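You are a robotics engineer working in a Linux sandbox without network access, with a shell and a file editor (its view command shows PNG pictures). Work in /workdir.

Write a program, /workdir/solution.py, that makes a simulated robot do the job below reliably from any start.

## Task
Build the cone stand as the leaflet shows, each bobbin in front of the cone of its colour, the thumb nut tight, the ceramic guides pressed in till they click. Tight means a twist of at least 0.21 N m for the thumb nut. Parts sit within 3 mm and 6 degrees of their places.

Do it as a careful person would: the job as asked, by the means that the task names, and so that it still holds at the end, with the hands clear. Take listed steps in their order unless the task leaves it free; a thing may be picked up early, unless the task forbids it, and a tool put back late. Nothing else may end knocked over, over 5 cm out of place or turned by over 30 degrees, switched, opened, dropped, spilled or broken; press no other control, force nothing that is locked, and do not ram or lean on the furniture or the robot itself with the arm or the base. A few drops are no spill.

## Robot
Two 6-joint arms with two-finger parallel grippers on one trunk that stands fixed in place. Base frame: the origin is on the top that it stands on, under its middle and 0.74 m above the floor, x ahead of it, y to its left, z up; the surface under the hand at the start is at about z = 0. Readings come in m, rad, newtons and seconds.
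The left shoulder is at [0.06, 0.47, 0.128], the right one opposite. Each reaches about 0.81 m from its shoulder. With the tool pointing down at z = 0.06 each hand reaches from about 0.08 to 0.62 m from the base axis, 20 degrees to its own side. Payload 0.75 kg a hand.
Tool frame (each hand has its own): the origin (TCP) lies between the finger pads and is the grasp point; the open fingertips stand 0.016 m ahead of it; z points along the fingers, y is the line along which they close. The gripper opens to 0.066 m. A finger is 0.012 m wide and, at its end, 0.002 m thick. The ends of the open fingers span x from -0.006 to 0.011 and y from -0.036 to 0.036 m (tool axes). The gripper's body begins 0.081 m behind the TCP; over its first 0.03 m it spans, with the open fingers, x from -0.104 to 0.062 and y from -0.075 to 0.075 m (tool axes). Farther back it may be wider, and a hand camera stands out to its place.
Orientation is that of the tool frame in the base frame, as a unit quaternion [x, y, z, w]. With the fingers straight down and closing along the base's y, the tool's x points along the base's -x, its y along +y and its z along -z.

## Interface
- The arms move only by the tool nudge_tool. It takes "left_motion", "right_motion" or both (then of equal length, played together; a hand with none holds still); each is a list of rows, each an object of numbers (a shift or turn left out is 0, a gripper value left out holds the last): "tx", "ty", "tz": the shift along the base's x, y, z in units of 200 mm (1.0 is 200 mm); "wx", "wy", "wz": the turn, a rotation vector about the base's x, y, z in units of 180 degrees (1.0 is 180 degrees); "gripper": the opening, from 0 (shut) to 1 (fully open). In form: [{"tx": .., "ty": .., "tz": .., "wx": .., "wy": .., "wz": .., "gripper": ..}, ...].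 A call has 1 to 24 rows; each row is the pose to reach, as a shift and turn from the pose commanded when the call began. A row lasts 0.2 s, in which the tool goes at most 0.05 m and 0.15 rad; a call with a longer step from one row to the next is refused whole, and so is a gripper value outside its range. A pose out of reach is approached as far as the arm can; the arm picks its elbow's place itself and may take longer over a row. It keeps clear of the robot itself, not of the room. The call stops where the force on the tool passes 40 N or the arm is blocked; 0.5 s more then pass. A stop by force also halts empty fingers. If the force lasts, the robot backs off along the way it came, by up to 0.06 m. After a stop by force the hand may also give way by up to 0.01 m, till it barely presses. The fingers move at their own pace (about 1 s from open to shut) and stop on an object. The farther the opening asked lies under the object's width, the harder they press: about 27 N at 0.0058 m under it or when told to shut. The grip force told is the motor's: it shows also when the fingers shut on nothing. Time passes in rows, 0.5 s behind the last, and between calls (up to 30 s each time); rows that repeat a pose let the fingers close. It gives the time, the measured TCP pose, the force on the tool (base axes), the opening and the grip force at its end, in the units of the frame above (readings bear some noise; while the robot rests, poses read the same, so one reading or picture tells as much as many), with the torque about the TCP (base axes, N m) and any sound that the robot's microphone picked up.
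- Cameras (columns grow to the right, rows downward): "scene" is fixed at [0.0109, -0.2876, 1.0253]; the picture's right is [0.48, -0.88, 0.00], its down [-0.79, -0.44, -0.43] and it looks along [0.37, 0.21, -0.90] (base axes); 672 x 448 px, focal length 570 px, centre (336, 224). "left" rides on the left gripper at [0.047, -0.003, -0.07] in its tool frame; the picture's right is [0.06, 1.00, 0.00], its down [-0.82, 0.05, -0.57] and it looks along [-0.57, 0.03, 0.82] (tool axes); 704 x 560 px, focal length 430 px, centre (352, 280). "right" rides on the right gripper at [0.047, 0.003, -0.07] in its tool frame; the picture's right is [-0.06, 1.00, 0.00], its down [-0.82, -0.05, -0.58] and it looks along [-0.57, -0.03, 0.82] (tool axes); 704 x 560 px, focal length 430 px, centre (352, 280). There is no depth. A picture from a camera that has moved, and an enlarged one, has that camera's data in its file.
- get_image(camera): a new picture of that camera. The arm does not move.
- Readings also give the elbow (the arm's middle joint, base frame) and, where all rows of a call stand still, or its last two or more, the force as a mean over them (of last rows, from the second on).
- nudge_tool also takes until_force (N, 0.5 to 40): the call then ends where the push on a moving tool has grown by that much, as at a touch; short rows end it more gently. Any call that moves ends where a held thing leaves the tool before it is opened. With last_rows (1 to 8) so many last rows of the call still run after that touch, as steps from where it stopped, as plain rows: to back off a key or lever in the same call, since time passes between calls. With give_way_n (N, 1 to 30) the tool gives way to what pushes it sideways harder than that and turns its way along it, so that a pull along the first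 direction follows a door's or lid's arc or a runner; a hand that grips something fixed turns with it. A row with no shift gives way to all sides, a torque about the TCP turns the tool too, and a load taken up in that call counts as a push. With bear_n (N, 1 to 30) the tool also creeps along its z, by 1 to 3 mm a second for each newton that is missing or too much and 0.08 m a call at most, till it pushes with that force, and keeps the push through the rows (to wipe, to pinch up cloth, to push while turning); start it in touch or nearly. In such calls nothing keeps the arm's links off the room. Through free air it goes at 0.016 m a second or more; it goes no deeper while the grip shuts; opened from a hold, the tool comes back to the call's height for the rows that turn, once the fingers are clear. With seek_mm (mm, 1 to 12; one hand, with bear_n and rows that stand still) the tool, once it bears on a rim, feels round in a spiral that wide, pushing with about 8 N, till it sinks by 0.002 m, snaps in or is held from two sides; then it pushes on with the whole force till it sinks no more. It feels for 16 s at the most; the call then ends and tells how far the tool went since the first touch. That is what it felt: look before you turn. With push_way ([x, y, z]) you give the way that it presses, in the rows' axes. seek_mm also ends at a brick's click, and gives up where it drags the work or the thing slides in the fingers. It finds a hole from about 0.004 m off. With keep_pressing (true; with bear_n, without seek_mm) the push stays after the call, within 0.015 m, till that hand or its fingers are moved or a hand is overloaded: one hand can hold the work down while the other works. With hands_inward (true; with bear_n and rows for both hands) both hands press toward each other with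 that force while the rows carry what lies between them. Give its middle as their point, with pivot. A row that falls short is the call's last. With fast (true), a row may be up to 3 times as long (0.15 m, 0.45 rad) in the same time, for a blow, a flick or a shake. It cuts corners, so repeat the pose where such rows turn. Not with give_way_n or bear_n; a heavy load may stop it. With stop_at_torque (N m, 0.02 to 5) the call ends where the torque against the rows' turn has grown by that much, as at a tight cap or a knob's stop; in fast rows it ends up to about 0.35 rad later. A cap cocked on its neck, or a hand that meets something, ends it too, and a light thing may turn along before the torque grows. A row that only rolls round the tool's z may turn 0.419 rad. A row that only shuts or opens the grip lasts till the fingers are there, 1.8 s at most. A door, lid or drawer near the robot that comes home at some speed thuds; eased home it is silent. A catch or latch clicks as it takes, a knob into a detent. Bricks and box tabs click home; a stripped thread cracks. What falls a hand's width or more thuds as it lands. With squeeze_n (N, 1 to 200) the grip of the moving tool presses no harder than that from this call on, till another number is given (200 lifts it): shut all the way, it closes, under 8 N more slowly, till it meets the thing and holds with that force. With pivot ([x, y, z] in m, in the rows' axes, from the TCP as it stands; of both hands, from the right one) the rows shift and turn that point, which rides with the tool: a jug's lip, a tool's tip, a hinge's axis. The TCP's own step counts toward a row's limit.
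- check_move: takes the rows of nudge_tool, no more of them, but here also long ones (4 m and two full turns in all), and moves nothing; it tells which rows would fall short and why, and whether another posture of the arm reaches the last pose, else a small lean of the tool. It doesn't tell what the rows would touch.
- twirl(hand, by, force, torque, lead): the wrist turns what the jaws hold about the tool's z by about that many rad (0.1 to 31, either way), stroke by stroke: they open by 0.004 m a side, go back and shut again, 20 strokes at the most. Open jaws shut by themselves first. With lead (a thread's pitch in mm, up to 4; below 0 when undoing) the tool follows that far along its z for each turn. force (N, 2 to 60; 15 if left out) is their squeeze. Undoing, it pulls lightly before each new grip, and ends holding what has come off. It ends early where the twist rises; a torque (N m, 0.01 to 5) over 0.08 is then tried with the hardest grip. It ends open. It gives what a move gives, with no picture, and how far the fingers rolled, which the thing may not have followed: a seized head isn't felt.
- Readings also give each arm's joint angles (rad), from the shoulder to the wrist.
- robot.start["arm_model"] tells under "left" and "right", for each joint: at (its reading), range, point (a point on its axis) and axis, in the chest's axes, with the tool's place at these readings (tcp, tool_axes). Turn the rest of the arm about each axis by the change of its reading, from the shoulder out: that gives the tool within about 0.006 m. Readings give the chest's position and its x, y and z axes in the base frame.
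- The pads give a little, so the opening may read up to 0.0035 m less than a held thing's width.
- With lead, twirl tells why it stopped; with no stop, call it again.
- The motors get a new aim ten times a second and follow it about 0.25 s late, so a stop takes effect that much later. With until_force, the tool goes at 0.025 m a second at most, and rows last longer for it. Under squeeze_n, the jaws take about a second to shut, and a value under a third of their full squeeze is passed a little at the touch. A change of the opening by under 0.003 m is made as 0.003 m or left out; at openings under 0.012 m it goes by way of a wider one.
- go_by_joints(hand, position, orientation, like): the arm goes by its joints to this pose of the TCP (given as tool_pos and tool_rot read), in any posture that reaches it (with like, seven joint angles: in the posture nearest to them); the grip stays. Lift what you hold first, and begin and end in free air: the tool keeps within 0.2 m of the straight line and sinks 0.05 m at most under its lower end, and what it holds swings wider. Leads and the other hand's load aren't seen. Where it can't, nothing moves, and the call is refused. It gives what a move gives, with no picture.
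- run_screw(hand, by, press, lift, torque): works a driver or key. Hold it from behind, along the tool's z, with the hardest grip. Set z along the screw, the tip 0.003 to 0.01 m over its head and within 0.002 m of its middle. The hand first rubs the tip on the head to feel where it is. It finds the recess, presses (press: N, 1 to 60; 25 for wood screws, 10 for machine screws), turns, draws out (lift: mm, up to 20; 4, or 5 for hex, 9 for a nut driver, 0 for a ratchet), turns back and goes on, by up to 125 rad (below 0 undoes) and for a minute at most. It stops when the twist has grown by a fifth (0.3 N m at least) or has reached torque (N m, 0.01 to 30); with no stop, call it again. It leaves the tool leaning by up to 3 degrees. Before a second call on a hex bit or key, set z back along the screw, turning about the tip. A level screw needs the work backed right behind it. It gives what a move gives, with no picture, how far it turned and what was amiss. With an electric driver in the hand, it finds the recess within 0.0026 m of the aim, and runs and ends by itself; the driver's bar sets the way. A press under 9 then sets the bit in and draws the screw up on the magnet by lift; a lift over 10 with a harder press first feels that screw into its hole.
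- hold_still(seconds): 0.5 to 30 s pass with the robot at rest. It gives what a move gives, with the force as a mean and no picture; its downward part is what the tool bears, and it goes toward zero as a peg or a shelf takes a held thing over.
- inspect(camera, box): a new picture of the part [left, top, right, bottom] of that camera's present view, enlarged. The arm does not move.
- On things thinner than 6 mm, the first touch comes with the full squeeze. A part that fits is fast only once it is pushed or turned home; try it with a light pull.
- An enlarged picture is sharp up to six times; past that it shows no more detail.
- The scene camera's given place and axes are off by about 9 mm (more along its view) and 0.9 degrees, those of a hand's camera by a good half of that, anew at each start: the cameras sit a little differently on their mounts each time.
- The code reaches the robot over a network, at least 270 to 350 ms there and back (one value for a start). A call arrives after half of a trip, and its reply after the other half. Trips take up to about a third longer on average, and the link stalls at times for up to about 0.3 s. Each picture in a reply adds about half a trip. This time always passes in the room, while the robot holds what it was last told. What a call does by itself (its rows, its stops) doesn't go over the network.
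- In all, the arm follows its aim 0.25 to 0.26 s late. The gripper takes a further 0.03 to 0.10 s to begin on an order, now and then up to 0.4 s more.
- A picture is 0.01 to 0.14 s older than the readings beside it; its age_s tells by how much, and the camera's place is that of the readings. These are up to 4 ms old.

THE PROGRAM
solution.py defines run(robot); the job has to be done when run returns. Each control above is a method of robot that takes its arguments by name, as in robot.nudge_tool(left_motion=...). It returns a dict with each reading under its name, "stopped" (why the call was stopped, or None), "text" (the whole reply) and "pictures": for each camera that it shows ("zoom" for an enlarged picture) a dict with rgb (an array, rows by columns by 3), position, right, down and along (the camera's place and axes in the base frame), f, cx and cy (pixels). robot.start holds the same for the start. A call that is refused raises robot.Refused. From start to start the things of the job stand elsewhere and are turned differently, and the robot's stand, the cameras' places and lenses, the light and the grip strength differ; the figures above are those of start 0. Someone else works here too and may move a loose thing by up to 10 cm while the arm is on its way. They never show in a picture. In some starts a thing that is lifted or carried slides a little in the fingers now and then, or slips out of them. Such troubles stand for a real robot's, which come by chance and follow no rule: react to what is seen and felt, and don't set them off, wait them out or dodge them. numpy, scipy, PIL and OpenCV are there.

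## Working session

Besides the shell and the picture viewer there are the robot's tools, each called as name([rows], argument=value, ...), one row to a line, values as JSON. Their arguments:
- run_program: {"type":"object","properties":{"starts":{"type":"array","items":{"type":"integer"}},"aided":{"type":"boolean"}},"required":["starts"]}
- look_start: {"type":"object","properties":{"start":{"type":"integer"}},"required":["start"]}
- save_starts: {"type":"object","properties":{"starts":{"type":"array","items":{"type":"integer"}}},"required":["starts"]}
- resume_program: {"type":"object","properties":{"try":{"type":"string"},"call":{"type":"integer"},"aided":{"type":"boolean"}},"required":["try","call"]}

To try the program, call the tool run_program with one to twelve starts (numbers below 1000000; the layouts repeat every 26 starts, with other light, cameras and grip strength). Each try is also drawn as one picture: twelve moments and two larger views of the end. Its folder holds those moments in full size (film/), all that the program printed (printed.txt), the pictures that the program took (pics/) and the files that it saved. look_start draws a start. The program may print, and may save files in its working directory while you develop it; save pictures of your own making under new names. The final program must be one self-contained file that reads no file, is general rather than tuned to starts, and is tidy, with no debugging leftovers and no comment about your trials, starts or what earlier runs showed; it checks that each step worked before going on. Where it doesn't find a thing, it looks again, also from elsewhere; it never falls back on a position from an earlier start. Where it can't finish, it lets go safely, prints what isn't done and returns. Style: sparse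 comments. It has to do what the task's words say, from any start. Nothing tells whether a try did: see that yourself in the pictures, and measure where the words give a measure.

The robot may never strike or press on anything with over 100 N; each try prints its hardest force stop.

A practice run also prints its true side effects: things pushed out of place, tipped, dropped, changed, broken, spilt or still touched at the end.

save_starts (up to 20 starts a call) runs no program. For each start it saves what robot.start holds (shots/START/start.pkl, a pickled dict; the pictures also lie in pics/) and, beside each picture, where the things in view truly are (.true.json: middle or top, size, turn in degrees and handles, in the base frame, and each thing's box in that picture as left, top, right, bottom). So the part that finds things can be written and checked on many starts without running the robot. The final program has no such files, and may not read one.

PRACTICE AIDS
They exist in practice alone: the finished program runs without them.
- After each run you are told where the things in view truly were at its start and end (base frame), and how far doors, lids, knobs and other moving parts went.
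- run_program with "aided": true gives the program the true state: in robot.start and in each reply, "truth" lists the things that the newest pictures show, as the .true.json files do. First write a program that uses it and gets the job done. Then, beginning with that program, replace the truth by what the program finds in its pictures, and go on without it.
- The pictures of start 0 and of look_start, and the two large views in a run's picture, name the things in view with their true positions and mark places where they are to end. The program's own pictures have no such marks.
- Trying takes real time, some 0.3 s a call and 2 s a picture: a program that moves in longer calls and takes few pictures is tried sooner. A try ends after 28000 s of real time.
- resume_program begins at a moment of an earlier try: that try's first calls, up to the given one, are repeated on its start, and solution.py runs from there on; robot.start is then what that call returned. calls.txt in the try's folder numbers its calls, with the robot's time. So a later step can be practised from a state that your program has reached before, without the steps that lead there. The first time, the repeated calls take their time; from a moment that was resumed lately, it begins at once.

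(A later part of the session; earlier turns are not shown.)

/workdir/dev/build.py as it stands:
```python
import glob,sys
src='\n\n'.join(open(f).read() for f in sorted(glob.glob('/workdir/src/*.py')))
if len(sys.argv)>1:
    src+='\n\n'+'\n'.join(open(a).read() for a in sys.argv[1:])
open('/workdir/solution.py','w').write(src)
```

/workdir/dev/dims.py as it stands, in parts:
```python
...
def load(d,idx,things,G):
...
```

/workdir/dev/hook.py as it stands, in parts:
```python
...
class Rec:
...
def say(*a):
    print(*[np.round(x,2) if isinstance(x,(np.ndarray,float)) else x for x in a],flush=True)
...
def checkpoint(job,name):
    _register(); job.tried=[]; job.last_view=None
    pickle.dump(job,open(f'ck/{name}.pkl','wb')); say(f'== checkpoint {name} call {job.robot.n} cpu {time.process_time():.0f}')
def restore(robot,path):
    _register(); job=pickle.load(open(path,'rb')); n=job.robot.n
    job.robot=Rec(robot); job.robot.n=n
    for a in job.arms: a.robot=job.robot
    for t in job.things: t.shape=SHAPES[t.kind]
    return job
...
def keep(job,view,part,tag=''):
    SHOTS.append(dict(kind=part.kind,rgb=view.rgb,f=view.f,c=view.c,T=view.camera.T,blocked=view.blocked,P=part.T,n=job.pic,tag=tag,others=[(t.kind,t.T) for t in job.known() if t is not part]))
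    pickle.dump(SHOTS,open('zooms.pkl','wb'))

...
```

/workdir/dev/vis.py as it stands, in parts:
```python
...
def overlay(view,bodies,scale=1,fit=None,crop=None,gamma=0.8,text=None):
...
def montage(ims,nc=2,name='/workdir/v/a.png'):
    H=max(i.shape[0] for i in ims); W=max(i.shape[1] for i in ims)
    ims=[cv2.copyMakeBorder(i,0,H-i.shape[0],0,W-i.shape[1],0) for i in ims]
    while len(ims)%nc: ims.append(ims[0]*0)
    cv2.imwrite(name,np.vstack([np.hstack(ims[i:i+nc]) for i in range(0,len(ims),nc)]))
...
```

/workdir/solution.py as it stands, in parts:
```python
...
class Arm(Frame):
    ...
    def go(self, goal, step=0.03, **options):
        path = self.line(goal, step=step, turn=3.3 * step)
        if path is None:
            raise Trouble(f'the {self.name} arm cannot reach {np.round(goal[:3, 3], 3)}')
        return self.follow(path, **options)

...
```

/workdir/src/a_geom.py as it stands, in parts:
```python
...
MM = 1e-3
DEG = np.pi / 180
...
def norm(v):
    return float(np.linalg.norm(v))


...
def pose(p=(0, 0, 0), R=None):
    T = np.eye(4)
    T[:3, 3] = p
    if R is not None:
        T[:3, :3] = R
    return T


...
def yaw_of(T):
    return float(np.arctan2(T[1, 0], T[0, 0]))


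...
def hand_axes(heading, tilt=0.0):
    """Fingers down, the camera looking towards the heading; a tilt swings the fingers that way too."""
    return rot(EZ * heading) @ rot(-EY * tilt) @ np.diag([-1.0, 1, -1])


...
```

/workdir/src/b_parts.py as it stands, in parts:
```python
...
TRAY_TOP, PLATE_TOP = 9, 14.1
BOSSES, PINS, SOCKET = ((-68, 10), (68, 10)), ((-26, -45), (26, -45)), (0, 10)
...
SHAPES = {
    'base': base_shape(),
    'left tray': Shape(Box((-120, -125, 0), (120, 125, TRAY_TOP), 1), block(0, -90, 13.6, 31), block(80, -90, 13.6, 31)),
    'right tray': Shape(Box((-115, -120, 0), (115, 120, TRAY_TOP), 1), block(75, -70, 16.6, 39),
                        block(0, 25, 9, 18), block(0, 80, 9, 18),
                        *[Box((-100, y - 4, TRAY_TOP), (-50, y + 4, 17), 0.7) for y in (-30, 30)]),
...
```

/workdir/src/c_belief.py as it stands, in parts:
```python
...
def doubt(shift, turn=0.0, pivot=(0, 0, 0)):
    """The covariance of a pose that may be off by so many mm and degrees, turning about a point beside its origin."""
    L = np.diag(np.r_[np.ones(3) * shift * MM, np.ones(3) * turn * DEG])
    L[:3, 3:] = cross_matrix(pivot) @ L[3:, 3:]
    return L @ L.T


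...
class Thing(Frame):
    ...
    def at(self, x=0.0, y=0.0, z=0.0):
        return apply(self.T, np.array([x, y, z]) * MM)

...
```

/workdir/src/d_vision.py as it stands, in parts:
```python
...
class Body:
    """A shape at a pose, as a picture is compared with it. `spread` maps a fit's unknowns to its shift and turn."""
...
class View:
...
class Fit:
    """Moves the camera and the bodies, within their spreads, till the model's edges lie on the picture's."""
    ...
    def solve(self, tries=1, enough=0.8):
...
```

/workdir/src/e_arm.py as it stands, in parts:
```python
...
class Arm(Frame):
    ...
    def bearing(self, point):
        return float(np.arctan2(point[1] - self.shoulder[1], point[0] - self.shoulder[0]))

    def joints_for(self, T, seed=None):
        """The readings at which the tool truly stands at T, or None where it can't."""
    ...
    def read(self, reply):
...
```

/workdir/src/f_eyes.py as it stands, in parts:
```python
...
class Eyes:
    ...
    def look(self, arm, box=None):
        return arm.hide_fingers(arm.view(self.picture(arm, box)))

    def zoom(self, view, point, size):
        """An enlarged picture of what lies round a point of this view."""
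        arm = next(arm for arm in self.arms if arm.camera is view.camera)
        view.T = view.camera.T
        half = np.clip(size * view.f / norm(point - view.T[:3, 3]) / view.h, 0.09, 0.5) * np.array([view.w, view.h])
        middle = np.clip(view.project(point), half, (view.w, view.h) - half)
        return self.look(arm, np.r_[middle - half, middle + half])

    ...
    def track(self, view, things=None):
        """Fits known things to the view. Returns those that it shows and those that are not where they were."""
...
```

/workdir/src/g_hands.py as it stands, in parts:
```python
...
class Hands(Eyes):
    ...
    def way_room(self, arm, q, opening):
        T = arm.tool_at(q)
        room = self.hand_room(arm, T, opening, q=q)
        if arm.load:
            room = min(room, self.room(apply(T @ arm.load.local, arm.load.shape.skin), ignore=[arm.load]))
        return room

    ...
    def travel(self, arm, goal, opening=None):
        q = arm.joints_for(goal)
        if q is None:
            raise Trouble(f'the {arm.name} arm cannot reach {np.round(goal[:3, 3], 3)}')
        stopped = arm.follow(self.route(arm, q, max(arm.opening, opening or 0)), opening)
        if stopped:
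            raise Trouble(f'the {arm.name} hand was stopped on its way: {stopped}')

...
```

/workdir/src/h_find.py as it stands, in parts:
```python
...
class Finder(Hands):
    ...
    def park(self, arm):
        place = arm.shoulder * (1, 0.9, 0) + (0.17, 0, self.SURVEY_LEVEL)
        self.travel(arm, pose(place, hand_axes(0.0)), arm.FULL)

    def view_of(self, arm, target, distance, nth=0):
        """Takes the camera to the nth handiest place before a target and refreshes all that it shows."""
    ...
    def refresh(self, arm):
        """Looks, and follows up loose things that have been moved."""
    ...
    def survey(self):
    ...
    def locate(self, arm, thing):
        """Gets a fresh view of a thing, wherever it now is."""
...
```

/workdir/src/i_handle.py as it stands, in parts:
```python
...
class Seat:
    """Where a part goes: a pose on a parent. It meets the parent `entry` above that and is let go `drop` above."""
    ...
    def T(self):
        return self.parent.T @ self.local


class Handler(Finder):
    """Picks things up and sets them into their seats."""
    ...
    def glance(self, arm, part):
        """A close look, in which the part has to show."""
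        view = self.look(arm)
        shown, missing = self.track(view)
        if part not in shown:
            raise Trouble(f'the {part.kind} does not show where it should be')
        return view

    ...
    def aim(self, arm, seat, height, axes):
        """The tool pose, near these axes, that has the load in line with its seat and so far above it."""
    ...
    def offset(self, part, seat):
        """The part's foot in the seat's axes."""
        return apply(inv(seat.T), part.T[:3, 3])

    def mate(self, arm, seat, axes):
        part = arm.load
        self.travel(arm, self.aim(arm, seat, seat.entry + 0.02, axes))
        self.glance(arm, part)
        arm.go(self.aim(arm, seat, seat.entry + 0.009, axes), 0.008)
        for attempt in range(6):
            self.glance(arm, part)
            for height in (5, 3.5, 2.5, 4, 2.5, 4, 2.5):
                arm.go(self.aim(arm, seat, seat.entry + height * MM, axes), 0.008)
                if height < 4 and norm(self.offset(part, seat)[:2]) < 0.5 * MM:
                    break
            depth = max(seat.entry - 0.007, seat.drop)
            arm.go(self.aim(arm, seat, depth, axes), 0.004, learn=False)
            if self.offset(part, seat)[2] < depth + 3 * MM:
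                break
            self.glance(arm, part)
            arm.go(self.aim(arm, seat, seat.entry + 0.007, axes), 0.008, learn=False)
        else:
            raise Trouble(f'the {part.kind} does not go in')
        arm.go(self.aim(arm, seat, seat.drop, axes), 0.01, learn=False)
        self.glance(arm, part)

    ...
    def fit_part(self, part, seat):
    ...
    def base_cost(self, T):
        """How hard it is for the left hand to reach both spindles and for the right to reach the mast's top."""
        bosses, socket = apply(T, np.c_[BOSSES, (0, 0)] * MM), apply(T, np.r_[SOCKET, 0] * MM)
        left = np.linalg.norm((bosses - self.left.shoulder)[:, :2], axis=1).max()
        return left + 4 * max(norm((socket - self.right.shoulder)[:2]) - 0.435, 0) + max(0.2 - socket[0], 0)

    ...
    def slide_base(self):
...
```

```bash
cd /workdir; python3 - <<'EOF'
p='/workdir/src/i_handle.py'; s=open(p).read()
a=s.index("        arm.go(self.aim(arm, seat, seat.entry + 0.009, axes), 0.008)"); b=s.index("            depth = max(")
s=s[:a]+"""        arm.go(self.aim(arm, seat, seat.entry + 0.01, axes), 0.008)
        for attempt in range(8):
            self.glance(arm, part)
            for height in (6, 4, 6, 4):
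                arm.go(self.aim(arm, seat, seat.entry + height * MM, axes), 0.008)
                if norm(self.offset(part, seat)[:2]) < 0.9 * MM:
                    break
"""+s[b:]
open(p,'w').write(s)
EOF
cat > dev/e7.py <<'EOF'
def parts(job,kind,colour=None): return [t for t in job.things if t.kind==kind and not t.fitted and colour in(None,t.colour)]
def zooms(job,part,nths=(0,5,9),d=.15):
    for nth in nths:
        v=job.view_of(part.arm,part.middle,d,nth)
        if v: keep(job,job.zoom(v,part.middle,part.shape.radius*1.5),part)
def run(robot):
    job=Handler(Rec(robot)); job.survey(); b=job.base
    job.locate(job.right,b); job.slide_base(); say('base',b.T[:3,3]*1e3,yaw_of(b.T)/DEG,job.base_cost(b.T))
    for colour,pin in zip(('brown','blue'),PINS):
        part=parts(job,'bobbin',colour)[0]; zooms(job,part,(0,9))
        job.fit_part(part,Seat(b,*pin,PLATE_TOP,15.9))
    job.park(job.right); checkpoint(job,'bobbins')
    job.spindles=[]
    for boss in BOSSES:
        part=parts(job,'spindle')[0]; job.fit_part(part,Seat(b,*boss,PLATE_TOP,17.9)); job.spindles.append(part)
    checkpoint(job,'spindles')
    for kind,z,drop in(('dish',17.9,0),('felt',21.9,9),('holder',27.9,0)):
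        for sp in job.spindles: job.fit_part(parts(job,kind)[0],Seat(sp,0,0,z,105-z,drop))
        checkpoint(job,kind)
EOF
python3 dev/build.py dev/hook.py dev/e7.py
```

```text
(no output)
```

run_program(starts=[13])

```text
start 13: the program crashed; ended at 403 s after 187 calls; force stops 0; side effects: cs pad1 is still touched; picture: runs/016_start13/film.png
truly, at the start (base frame, m): cone stand base middle [0.37, -0.066, 0.021], turned -178.0 degrees; square mast middle [0.436, -0.397, 0.121], turned -93.0 degrees; spindle middle [0.355, 0.14, 0.062], turned 90.0 degrees; cone dish middle [0.355, 0.315, 0.015], turned 90.0 degrees; felt pad middle [0.273, 0.212, 0.02], turned 90.0 degrees; cone holder middle [0.246, 0.354, 0.027], turned -127.0 degrees; brown thread cone middle [0.44, 0.225, 0.05], turned 90.0 degrees; large brown bobbin middle [0.361, -0.409, 0.015], turned 87.0 degrees; spindle middle [0.435, 0.14, 0.062], turned 90.0 degrees; cone dish middle [0.355, 0.225, 0.015], turned 90.0 degrees; felt pad middle [0.273, 0.134, 0.02], turned 90.0 degrees; cone holder middle [0.277, 0.278, 0.027], turned 90.0 degrees; blue thread cone middle [0.44, 0.315, 0.05], turned 90.0 degrees; large blue bobbin middle [0.363, -0.354, 0.015], turned 87.0 degrees; guide arm middle [0.29, -0.32, 0.022], turned -93.0 degrees; thick washer middle [0.435, -0.322, 0.019], turned 87.0 degrees
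truly, at the end (base frame, m): cone stand base middle [0.214, -0.047, 0.021], turned -170.0 degrees; square mast middle [0.435, -0.398, 0.121], turned -93.0 degrees; spindle middle [0.282, -0.045, 0.067], turned 70.0 degrees; cone dish middle [0.149, -0.068, 0.038], turned -20.0 degrees; felt pad middle [0.273, 0.212, 0.02], turned 90.0 degrees; cone holder middle [0.246, 0.354, 0.027], turned -126.0 degrees; brown thread cone middle [0.44, 0.225, 0.05], turned 90.0 degrees; large brown bobbin middle [0.233, 0.001, 0.02], turned 100.0 degrees; spindle middle [0.149, -0.068, 0.067], turned 54.0 degrees; cone dish middle [0.282, -0.045, 0.038], turned 10.0 degrees; felt pad middle [0.273, 0.133, 0.02], turned 90.0 degrees; cone holder middle [0.277, 0.278, 0.027], turned 90.0 degrees; blue thread cone middle [0.44, 0.315, 0.05], turned 90.0 degrees; large blue bobbin middle [0.181, -0.008, 0.02], turned 40.0 degrees; guide arm middle [0.289, -0.32, 0.022], turned -93.0 degrees; thick washer middle [0.434, -0.323, 0.019], turned 87.0 degrees
91 dish81 dish83 felt77 felt87 cone83 cone77
plan dish left tilt 22 take 15 put -66 3.9s
  [141] track 0.78 z2.5 0.2s left79 dish72 dish61 cone76 cone77
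  [143] track 0.78 z1.1 0.2s left76 dish72 dish56 cone79 cone77
  grip 56.6 23.2
  [148] track 0.74 z1.6 0.4s base88 righ83 mast77 guid67 wash54 nut73 guid55 spin69 dish70
  [150] track 0.75 z0.7 0.3s base86 righ83 mast77 guid71 wash54 nut69 guid61 spin70 dish73
    off [-0.6  0.3 92.9] tilt 0.2 F [ 0. -2.  2.]
    off [ 0.4 -0.7 80.2] tilt 0.1 F [0. 0. 1.]
  [154] track 0.70 z1.5 0.4s base63 righ78 mast49 guid73 nut44 guid58 guid52 spin57 dish68
  grip 64.4 0.0
  [157] track 0.72 z2.7 0.8s base71 righ75 mast55 guid75 guid53 guid55 spin64 dish78 MISS nut 0.38
  [159] track 0.83 z1.9 0.2s left87 dish77 felt78 hold78 cone83 cone83
plan dish left tilt 15 take 30 put -81 4.6s
  [161] track 0.82 z1.9 0.2s left90 dish76 cone73
  [163] track 0.80 z0.7 0.2s left88 dish78 cone78
  grip 56.6 23.3
  [169] track 0.71 z1.9 0.3s base75 righ53 mast71 guid79 guid69 spin77 dish56 dish69
  [171] track 0.70 z1.3 0.3s base76 righ53 mast63 guid80 guid68 spin59 dish56 dish70
    off [-0.7  1.  93.9] tilt 0.1 F [-1. -1.  2.]
    off [-0.5  0.3 90.7] tilt 0.1 F [ 1. -9.  3.]
    off [-0.6 -1.5 79.5] tilt 0.2 F [-2.  7. -2.]
  [176] track 0.64 z2.0 0.3s base62 righ66 guid74 guid51 spin45 dish54
  grip 64.7 0.0
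  [179] track 0.70 z2.6 0.6s base68 righ64 guid75 guid59 spin66 dish73 MISS washer 0.36
== checkpoint dish call 179 cpu 78
  [181] track 0.83 z2.2 0.6s base76 left86 righ85 felt81 felt83 hold56 MISS bobbin 0.24
plan felt left tilt 22 take -0 put -66 4.5s
  [183] track 0.80 z1.7 0.2s left87 felt78 felt68 cone72
  [185] track 0.79 z1.3 0.2s left85 felt75 felt46 cone77
  grip 33.5 23.1
Traceback (most recent call last):
  File "solution.py", line 1732, in run
    for sp in job.spindles: job.fit_part(parts(job,kind)[0],Seat(sp,0,0,z,105-z,drop))
                            ~~~~~~~~~~~~^^^^^^^^^^^^^^^^^^^^^^^^^^^^^^^^^^^^^^^^^^^^^^
  File "solution.py", line 1553, in fit_part
    self.pick(arm, part, hold)
    ~~~~~~~~~^^^^^^^^^^^^^^^^^
  File "solution.py", line 1496, in pick
    raise Trouble(f'the fingers closed to {arm.opening / MM:.0f} mm on the {part.kind}')
sol.Trouble: the fingers closed to 34 mm on the felt
```

```bash
cd /workdir; cut -c1-170 runs/016_start13/printed.txt | head -120
```

```text
  [7] track 0.92 z1.2 0.0s 
  [7] hunt base r0.18 True 8.0s [0.78 0.49 0.35] [367.47 -65.5   20.5 ] tilt 0.0 olive
  [9] track 0.62 z0.4 0.4s base62
  [9] hunt right tray r0.15 True 2.0s [0.66] [ 360.19 -324.63   19.5 ] tilt 0.0 wood
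  [11] track 0.80 z1.1 0.5s base63 righ84 bobb76 bobb67 mast78 guid87 wash78 nut70 guid72 guid74
  [13] track 0.77 z2.3 0.4s base71 righ82 bobb64 bobb66 mast58 guid85 wash67 nut68 guid82 guid74
  [16] track 0.75 z2.0 0.2s base75
  [16] hunt left tray r0.15 True 1.7s [0.82] [355.81 228.14  15.5 ] tilt 0.0 wood
  [18] track 0.84 z2.4 0.4s left93 spin74 dish80 dish75 felt75 felt83 hold72 cone88 cone84
  [20] track 0.81 z2.8 0.3s base67 left86 spin79 spin70 dish80 dish72 felt86 cone79 cone82
  [22] track 0.80 z2.4 0.7s left86 spin68 dish72 dish74 felt64 hold77 cone84 cone84 MISS holder 0.00
  [22] hunt holder r0.04 True 7.1s [0.78 0.67 0.66] [250.91 350.29  27.14] tilt 0.3 white
  [24] track 0.80 z2.3 0.6s base71 left90 spin77 spin72 dish73 dish66 felt81 felt80 cone86 cone59
  [27] track 0.77 z3.7 0.3s base74 left83 righ91 nut67 guid72 spin67 felt70
  [29] track 0.77 z1.8 0.3s base77 left82 felt72
  grip 28.5 23.8
  grip 43.7 0.0
  [41] track 0.77 z1.9 0.2s base77 left71 felt71 felt53
base [215.96 -48.67  -0.99] -170.89 0.59
  [44] track 0.81 z2.3 0.2s righ90 bobb84 bobb59 mast81 guid75 wash46
  [47] track 0.75 z1.3 0.2s righ82 bobb50 bobb68 mast87 guid80 wash62 guid65 guid60
plan bobbin right tilt 8 take 56 put 69 7.6s
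  [49] track 0.71 z2.1 0.3s righ71 bobb57 bobb73 guid72 wash65 nut70 guid62
  [51] track 0.70 z1.7 0.3s righ74 bobb51 bobb75 guid61 wash67 nut61 guid42
  grip 24.6 23.9
  [59] track 0.70 z2.3 0.3s base76 left80 bobb73 dish58 dish46 felt66 felt72 hold60
  [61] track 0.71 z1.3 0.5s base77 left66 bobb66 dish54 felt67 felt70 hold55 MISS dish 0.40
    off [-0.6 -0.7 22.4] tilt 0.2 F [2. 5. 0.]
    off [-0.3 -0.6  8.3] tilt 0.0 F [0. 3. 2.]
  [65] track 0.68 z1.7 0.3s base70 left63 bobb68 dish44 felt59 felt69
  grip 32.8 0.0
  [68] track 0.69 z1.7 0.3s base76 left78 bobb60 dish57 dish47 felt67 felt71 hold67
  [71] track 0.73 z2.1 0.3s righ80 bobb42 mast82 guid81 wash67 guid69
  [74] track 0.76 z1.9 0.4s righ80 bobb59 mast80 guid70 wash75 nut64 guid75 guid62
plan bobbin right tilt 0 take 116 put 69 6.1s
  [77] track 0.74 z2.5 0.2s righ62 bobb68 guid84 wash72 guid63 guid66
  [79] track 0.71 z1.5 0.3s righ58 bobb69 guid84 wash66 guid64 guid58
  grip 24.6 24.3
  [84] track 0.70 z2.1 0.2s base64 left76 bobb80 bobb62 felt69 felt46
  [86] track 0.71 z1.2 0.3s base68 left73 bobb76 bobb43 felt67
    off [-0.5  0.7 21.5] tilt 0.1 F [-2. -6. -0.]
    off [-0.3 -0.6 11.1] tilt 0.3 F [-1. -2.  1.]
  [90] track 0.71 z0.8 0.3s base71 left54 bobb67
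  grip 32.8 0.0
  [93] track 0.73 z1.8 0.3s base71 left74 bobb78 felt57 MISS bobbin 0.35
== checkpoint bobbins call 94 cpu 53
  [96] track 0.82 z1.1 0.3s base58 left86 bobb57 spin78 spin73 dish81 dish76 felt88 cone77 cone82
plan spindle left tilt 22 take -45 put -66 2.1s
  [98] track 0.81 z2.1 0.2s base62 left91 spin74 spin74 cone82
  [101] track 0.81 z1.8 0.2s base68 left89 spin77 spin72 cone76
  grip 9.0 24.0
  [107] track 0.74 z2.3 0.3s base92 righ62 mast60 wash54 nut66 spin80
  [109] track 0.75 z1.0 0.2s base87 righ67 mast64 wash49 nut69 spin83
    off [ 0.1 -0.1 21.6] tilt 0.2 F [ 1. -2. -0.]
    off [ 0.   0.4 12.6] tilt 0.3 F [-1.  2. -0.]
  [113] track 0.75 z0.7 0.3s base86 righ76 mast60 wash43 nut77 spin74
  grip 16.8 0.0
  [116] track 0.74 z1.0 0.3s base94 righ77 mast76 wash54 nut69 guid58 spin70
  [118] track 0.80 z1.8 0.2s left84 spin71 cone78 cone80
plan spindle left tilt 15 take -45 put -81 2.1s
  [120] track 0.75 z0.8 0.1s left84 spin70
  [123] track 0.81 z0.7 0.2s left91 spin73
  grip 9.0 23.8
  [128] track 0.81 z2.8 0.4s base77 guid67 spin89 MISS right tray 0.24
  [130] track 0.81 z1.5 0.4s base77 guid69 spin89 MISS right tray 0.21
    off [ 0.3  0.6 22.4] tilt 0.1 F [ 0.  0. -1.]
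    off [ 0.1  0.3 11.9] tilt 0.2 F [ 0.  2. -0.]
  [134] track 0.74 z0.6 0.3s base76 guid64 spin65 MISS right tray 0.20
  grip 16.8 0.0
  [137] track 0.82 z1.1 0.3s base78 guid75 spin92 MISS right tray 0.31
== checkpoint spindles call 137 cpu 63
  [139] track 0.85 z2.1 0.2s left91 dish81 dish83 felt77 felt87 cone83 cone77
plan dish left tilt 22 take 15 put -66 3.9s
  [141] track 0.78 z2.5 0.2s left79 dish72 dish61 cone76 cone77
  [143] track 0.78 z1.1 0.2s left76 dish72 dish56 cone79 cone77
  grip 56.6 23.2
  [148] track 0.74 z1.6 0.4s base88 righ83 mast77 guid67 wash54 nut73 guid55 spin69 dish70
  [150] track 0.75 z0.7 0.3s base86 righ83 mast77 guid71 wash54 nut69 guid61 spin70 dish73
    off [-0.6  0.3 92.9] tilt 0.2 F [ 0. -2.  2.]
    off [ 0.4 -0.7 80.2] tilt 0.1 F [0. 0. 1.]
  [154] track 0.70 z1.5 0.4s base63 righ78 mast49 guid73 nut44 guid58 guid52 spin57 dish68
  grip 64.4 0.0
  [157] track 0.72 z2.7 0.8s base71 righ75 mast55 guid75 guid53 guid55 spin64 dish78 MISS nut 0.38
  [159] track 0.83 z1.9 0.2s left87 dish77 felt78 hold78 cone83 cone83
plan dish left tilt 15 take 30 put -81 4.6s
  [161] track 0.82 z1.9 0.2s left90 dish76 cone73
  [163] track 0.80 z0.7 0.2s left88 dish78 cone78
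  grip 56.6 23.3
  [169] track 0.71 z1.9 0.3s base75 righ53 mast71 guid79 guid69 spin77 dish56 dish69
  [171] track 0.70 z1.3 0.3s base76 righ53 mast63 guid80 guid68 spin59 dish56 dish70
    off [-0.7  1.  93.9] tilt 0.1 F [-1. -1.  2.]
    off [-0.5  0.3 90.7] tilt 0.1 F [ 1. -9.  3.]
    off [-0.6 -1.5 79.5] tilt 0.2 F [-2.  7. -2.]
  [176] track 0.64 z2.0 0.3s base62 righ66 guid74 guid51 spin45 dish54
  grip 64.7 0.0
  [179] track 0.70 z2.6 0.6s base68 righ64 guid75 guid59 spin66 dish73 MISS washer 0.36
== checkpoint dish call 179 cpu 78
  [181] track 0.83 z2.2 0.6s base76 left86 righ85 felt81 felt83 hold56 MISS bobbin 0.24
plan felt left tilt 22 take -0 put -66 4.5s
  [183] track 0.80 z1.7 0.2s left87 felt78 felt68 cone72
  [185] track 0.79 z1.3 0.2s left85 felt75 felt46 cone77
  grip 33.5 23.1
Traceback (most recent call last):
  File "solution.py", line 1732, in run
    for sp in job.spindles: job.fit_part(parts(job,kind)[0],Seat(sp,0,0,z,105-z,drop))
                            ~~~~~~~~~~~~^^^^^^^^^^^^^^^^^^^^^^^^^^^^^^^^^^^^^^^^^^^^^^
  File "solution.py", line 1553, in fit_part
    self.pick(arm, part, hold)
    ~~~~~~~~~^^^^^^^^^^^^^^^^^
  File "solution.py", line 1496, in pick
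    raise Trouble(f'the fingers closed to {arm.opening / MM:.0f} mm on the {part.kind}')
sol.Trouble: the fingers closed to 34 mm on the felt
```

```bash
cd /workdir; cat > dev/ov.py <<'EOF'
import sys,cv2,numpy as np,glob
run=glob.glob(f'/workdir/runs/{sys.argv[1]}*')[0]; nc=int(sys.argv[3]) if len(sys.argv)>3 else 2; sc=float(sys.argv[4]) if len(sys.argv)>4 else 1
ims=[cv2.resize(cv2.imread(f'{run}/ov/{int(n):04d}.jpg'),None,fx=sc,fy=sc,interpolation=cv2.INTER_AREA) for n in sys.argv[2].split(',')]
H=max(i.shape[0] for i in ims); W=max(i.shape[1] for i in ims)
ims=[cv2.copyMakeBorder(i,0,H-i.shape[0],0,W-i.shape[1],0) for i in ims]
while len(ims)%nc: ims.append(ims[0]*0)
cv2.imwrite('/workdir/v/a.png',np.vstack([np.hstack(ims[i:i+nc]) for i in range(0,len(ims),nc)]))
EOF
python3 dev/ov.py 016 86,130,171,176
```

```text
(no output)
```

View /workdir/v/a.png

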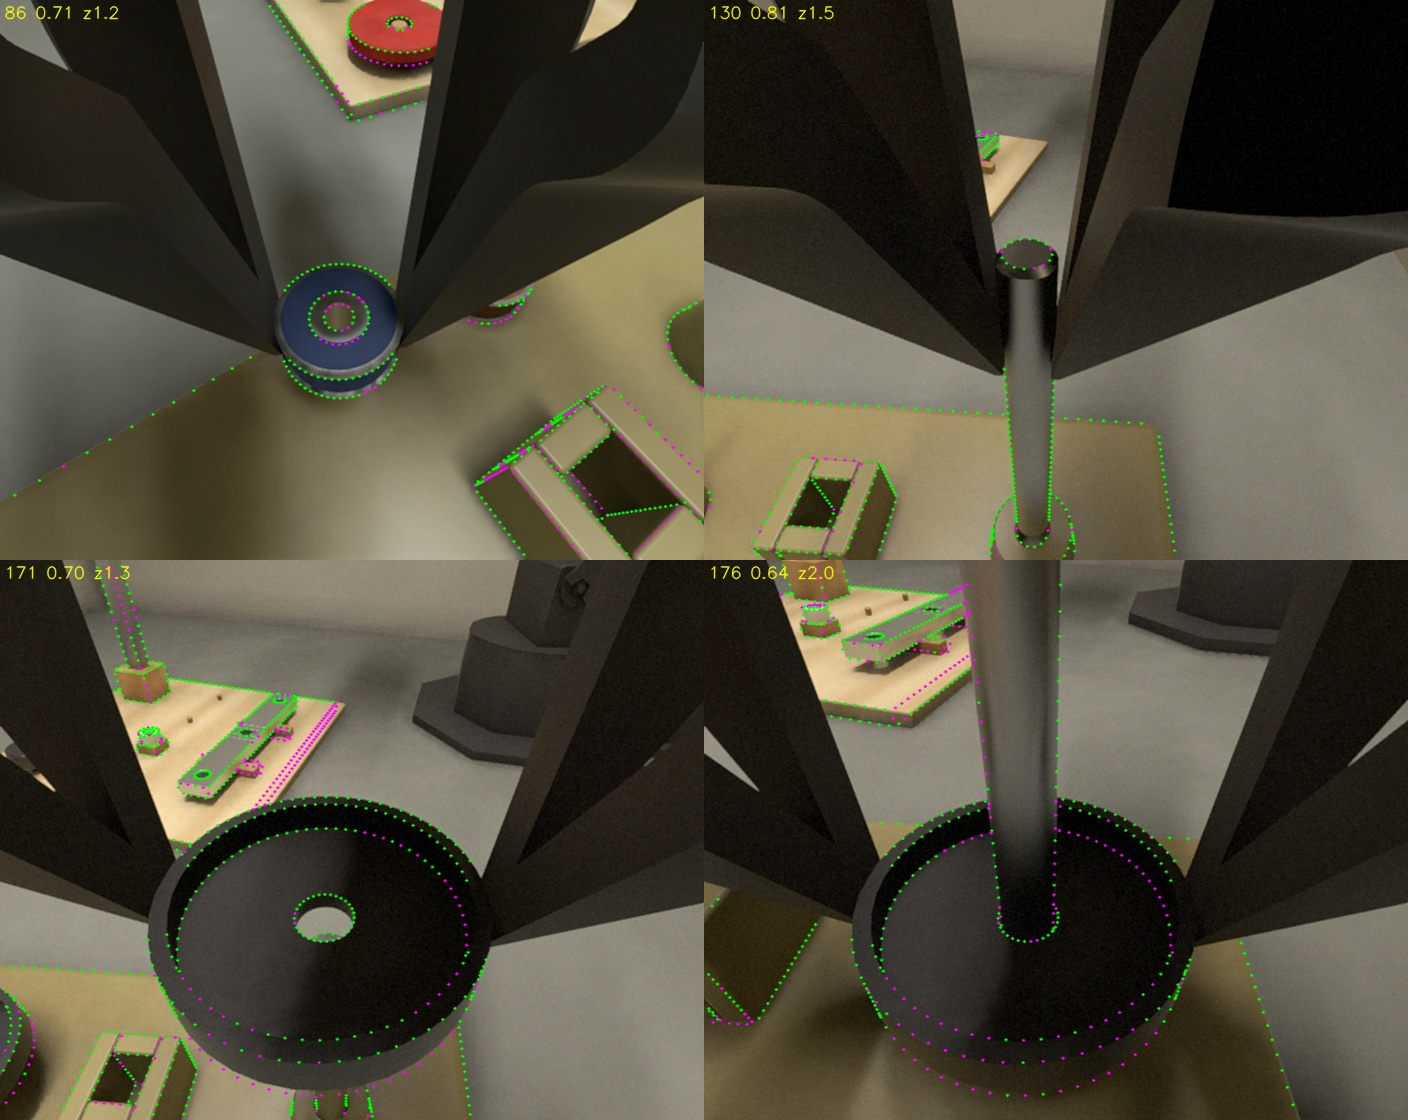

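```bash
cd /workdir; df -h . | tail -1; cat > dev/zm.py <<'EOF'
exec(open('/workdir/dev/vis.py').read())
class Cam:
    def __init__(s,T): s.T=T
def zview(z):
    v=View(dict(rgb=z['rgb'],f=z['f'],cx=z['c'][0]+.5,cy=z['c'][1]+.5),Cam(z['T'].copy())); v.blocked=z['blocked']; return v
def refit(z,shape,loose=(1.5,2),view=None):
    v=view or zview(z); v.T=z['T'].copy(); L=np.linalg.cholesky(doubt(*loose,z['P'][:3,:3]@shape.centre)+1e-14*np.eye(6))
    b=Body(shape,z['P'],L); return Fit(v,[b],np.zeros((6,6))),b
if __name__=='__main__':
    Z=[z for r in sys.argv[1].split(',') for z in pickle.load(open(glob.glob(f'/workdir/runs/{r}*/zooms.pkl')[0],'rb')) if z['kind']==sys.argv[2]]
    if len(sys.argv)>3: Z=[Z[int(i)] for i in sys.argv[3].split(',')]
    ims=[]
    for z in Z[:6]:
        f,b=refit(z,SHAPES[z['kind']]); f.solve(2); ims.append(overlay(f.view,[b],.75,f,gamma=.7,text=f'{z["n"]} {b.support:.2f} px/mm {z["f"]/norm(z["T"][:3,3]-z["P"][:3,3])/1e3:.1f}'))
    montage(ims,3 if len(ims)>4 else 2)
EOF
export OMP_NUM_THREADS=1; python3 dev/zm.py 016 bobbin
```

```text
/dev/vda        252G  2.3G   79G   3% /
```

View /workdir/v/a.png

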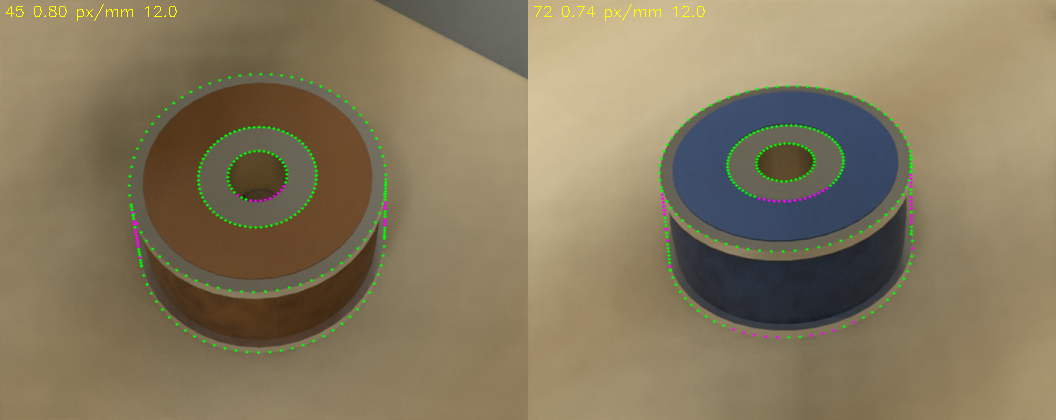

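```bash
cd /workdir; cat > dev/e8.py <<'EOF'
def run(robot):
    job=restore(robot,'/workdir/runs/016_start13/ck/bobbins.pkl'); job.refresh=lambda arm:(lambda v:(job.track(v),v)[1])(job.look(arm))
    for arm,kinds in((job.right,('guide','nut','washer','guide arm','mast')),(job.left,('spindle','dish','felt','holder','cone'))):
        for kind in kinds:
            part=next(t for t in job.things if t.kind==kind)
            target=part.middle if kind not in('mast','spindle') else part.at(0,0,part.shape.high[2]/MM-15)
            for turn,tilt in((0,0),(40,25),(-40,40)):
              for d in(.15,.19,.24):
                R=hand_axes(arm.bearing(target)+turn*DEG,tilt*DEG+(.3 if kind=='mast' else 0)); eye=target-R@(-np.sin(20*DEG),0,np.cos(20*DEG))*d
                T=pose(eye-R@arm.camera.local[:3,3],R); q=arm.joints_for(T)
                if q is None or job.way_room(arm,q,arm.FULL)<.015: continue
                try: job.travel(arm,T,arm.FULL)
                except Trouble: continue
                v=job.refresh(arm); keep(job,v,job.trays[arm]); keep(job,job.zoom(v,target,min(part.shape.radius*1.3,.025 if kind in('mast','spindle') else 1)),part); break
        job.park(arm)
EOF
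python3 dev/build.py dev/hook.py dev/e8.py
```

```text
(no output)
```

resume_program(try="016_start13", call=94)

```text
start 13: the program ran to its end; ended at 426 s after 91 calls; force stops 0; side effects: none; picture: runs/017_start13/film.png
truly, at the start (base frame, m): cone stand base middle [0.37, -0.066, 0.021], turned -178.0 degrees; square mast middle [0.436, -0.397, 0.121], turned -93.0 degrees; spindle middle [0.355, 0.14, 0.062], turned 90.0 degrees; cone dish middle [0.355, 0.315, 0.015], turned 90.0 degrees; felt pad middle [0.273, 0.212, 0.02], turned 90.0 degrees; cone holder middle [0.246, 0.354, 0.027], turned -127.0 degrees; brown thread cone middle [0.44, 0.225, 0.05], turned 90.0 degrees; large brown bobbin middle [0.361, -0.409, 0.015], turned 87.0 degrees; spindle middle [0.435, 0.14, 0.062], turned 90.0 degrees; cone dish middle [0.355, 0.225, 0.015], turned 90.0 degrees; felt pad middle [0.273, 0.134, 0.02], turned 90.0 degrees; cone holder middle [0.277, 0.278, 0.027], turned 90.0 degrees; blue thread cone middle [0.44, 0.315, 0.05], turned 90.0 degrees; large blue bobbin middle [0.363, -0.354, 0.015], turned 87.0 degrees; guide arm middle [0.29, -0.32, 0.022], turned -93.0 degrees; thick washer middle [0.435, -0.322, 0.019], turned 87.0 degrees
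truly, at the end (base frame, m): cone stand base middle [0.214, -0.047, 0.021], turned -170.0 degrees; square mast middle [0.435, -0.398, 0.121], turned -93.0 degrees; spindle middle [0.355, 0.14, 0.062], turned 90.0 degrees; cone dish middle [0.355, 0.315, 0.015], turned 90.0 degrees; felt pad middle [0.273, 0.212, 0.02], turned 90.0 degrees; cone holder middle [0.246, 0.354, 0.027], turned -127.0 degrees; brown thread cone middle [0.44, 0.225, 0.05], turned 90.0 degrees; large brown bobbin middle [0.233, 0.001, 0.02], turned 100.0 degrees; spindle middle [0.435, 0.14, 0.062], turned 90.0 degrees; cone dish middle [0.355, 0.225, 0.015], turned 90.0 degrees; felt pad middle [0.273, 0.134, 0.02], turned 90.0 degrees; cone holder middle [0.277, 0.278, 0.027], turned 90.0 degrees; blue thread cone middle [0.44, 0.315, 0.05], turned 90.0 degrees; large blue bobbin middle [0.181, -0.008, 0.02], turned 40.0 degrees; guide arm middle [0.289, -0.32, 0.022], turned -93.0 degrees; thick washer middle [0.434, -0.323, 0.019], turned 87.0 degrees
8 z1.4 0.5s righ79 guid69 wash73 nut69 guid78 guid77
  [99] track 0.69 z1.3 0.8s base82 left77 righ70 mast76 guid68 wash67 nut66 guid64 guid59 spin64 spin51 dish47 felt61 hold49 hold61 cone55 cone69 MISS dish 0.37 MISS felt 0.38
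  [103] track 0.76 z1.7 0.3s righ79 mast92 guid82 wash66 nut70 guid64 guid59
  [106] track 0.77 z1.3 0.3s righ94 wash78 nut64
  [109] track 0.74 z1.6 0.3s righ88 wash70 nut72 guid53 guid72
  [112] track 0.81 z1.4 0.2s righ89 mast73 wash70 nut78 guid66
  [115] track 0.70 z0.8 0.2s righ57 guid80 wash70 nut72 guid74 guid65
  [118] track 0.67 z1.3 0.5s base78 left76 righ49 bobb42 guid77 wash72 guid71 guid64 spin52 spin54 dish47 dish59 felt56 felt53 hold60 hold69 cone70 cone77
  [122] track 0.75 z1.4 0.2s righ60 mast96 guid86 wash50 nut69 guid67
  [125] track 0.85 z1.6 0.3s righ96 mast82 nut70
  [128] track 0.75 z1.2 0.3s base75 left83 righ87 mast72 spin47 spin72 dish51 dish44 cone74
  [132] track 0.71 z1.1 0.2s mast71
  [136] track 0.82 z1.4 0.3s base61 left87 righ86 nut77 spin86 spin67 dish83 felt81 cone72
  [139] track 0.83 z2.4 0.2s left87 spin73 spin71 dish87 cone85 cone69
  [143] track 0.70 z1.8 0.6s base68 left82 righ69 mast66 guid56 nut44 guid57 guid49 spin85 spin77 felt87 MISS bobbin 0.30 MISS bobbin 0.40 MISS washer 0.33
  [146] track 0.81 z1.3 0.5s left91 spin69 dish84 dish84 felt57 felt82 cone75
  [149] track 0.79 z2.6 0.4s left85 spin66 dish78 dish73 cone79 cone77 MISS holder 0.33
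  [153] track 0.73 z2.3 0.8s base61 left86 righ78 mast59 guid63 nut41 guid42 guid52 spin74 spin63 dish80 dish90 felt53 cone81 MISS washer 0.32 MISS holder 0.38
  [156] track 0.79 z1.9 0.5s base74 left87 righ68 spin74 dish61 felt83 felt80
  [159] track 0.75 z3.3 0.3s left82 spin68 spin68 dish61 felt75 felt74 cone70
  [163] track 0.72 z1.5 0.7s base75 left85 righ76 bobb46 mast71 guid62 wash45 nut57 guid54 guid56 spin62 felt69 felt90 MISS bobbin 0.20
  [166] track 0.77 z1.4 0.3s left90 spin81 spin77 dish72 dish66 felt65 hold71 cone78 cone83
  [169] track 0.73 z2.6 0.5s left84 dish69 dish68 felt68 hold69 hold73 cone73 cone75 MISS felt 0.37
  [173] track 0.69 z2.9 0.9s base57 left89 righ68 bobb45 mast55 guid76 nut53 guid52 spin69 spin71 dish66 dish80 felt66 felt64 hold68 hold69 MISS bobbin 0.30 MISS washer 0.35 MISS guide 0.34
  [176] track 0.73 z1.7 0.3s left91 cone67 cone64
  [179] track 0.83 z1.6 0.2s left86 spin83 cone77 cone86
  [183] track 0.71 z1.9 0.6s left86 righ82 mast66 nut50 guid55 guid61 spin59 dish76 felt65 cone78 cone59 MISS washer 0.16
```

```bash
cd /workdir; export OMP_NUM_THREADS=1; cat > dev/zall.py <<'EOF'
import sys; a=sys.argv; sys.argv=['x']; __name__='x'; exec(open('/workdir/dev/zm.py').read())
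Z=pickle.load(open(glob.glob(f'/workdir/runs/{a[1]}*/zooms.pkl')[0],'rb')); ims=[]
for k in a[2].split(','):
    for z in [z for z in Z if z['kind']==k][:3]:
        f,b=refit(z,SHAPES[k]); f.solve(2); ims.append(overlay(f.view,[b],.7,f,gamma=.6,text=f'{z["n"]} {b.support:.2f} px/mm {z["f"]/norm(z["T"][:3,3]-z["P"][:3,3])/1e3:.1f}'))
montage(ims,3)
EOF
python3 dev/zall.py 017 guide,nut,washer
```

```text
(no output)
```

View /workdir/v/a.png

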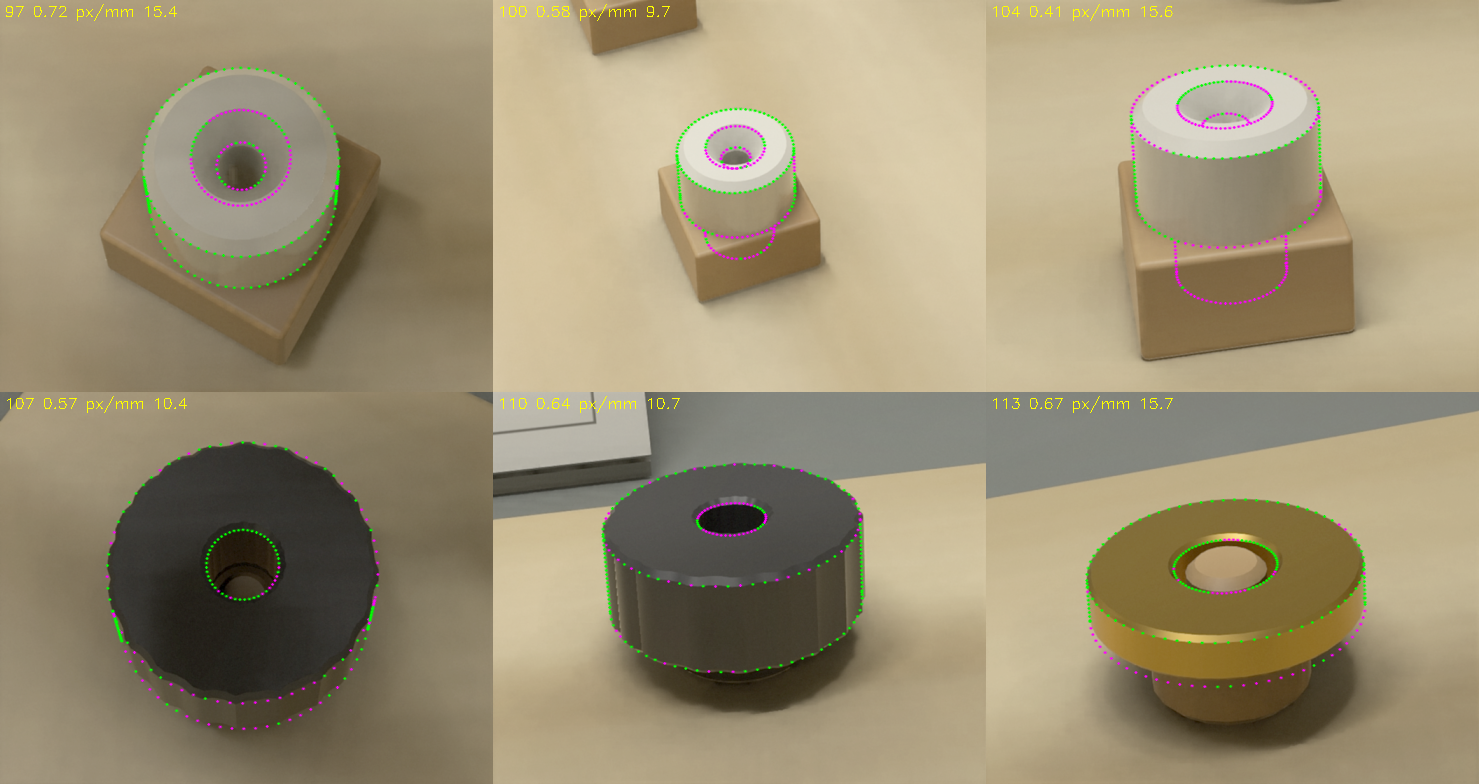

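```bash
cd /workdir; export OMP_NUM_THREADS=1; python3 dev/zall.py 017 dish,felt,holder,cone
```

```text
(no output)
```

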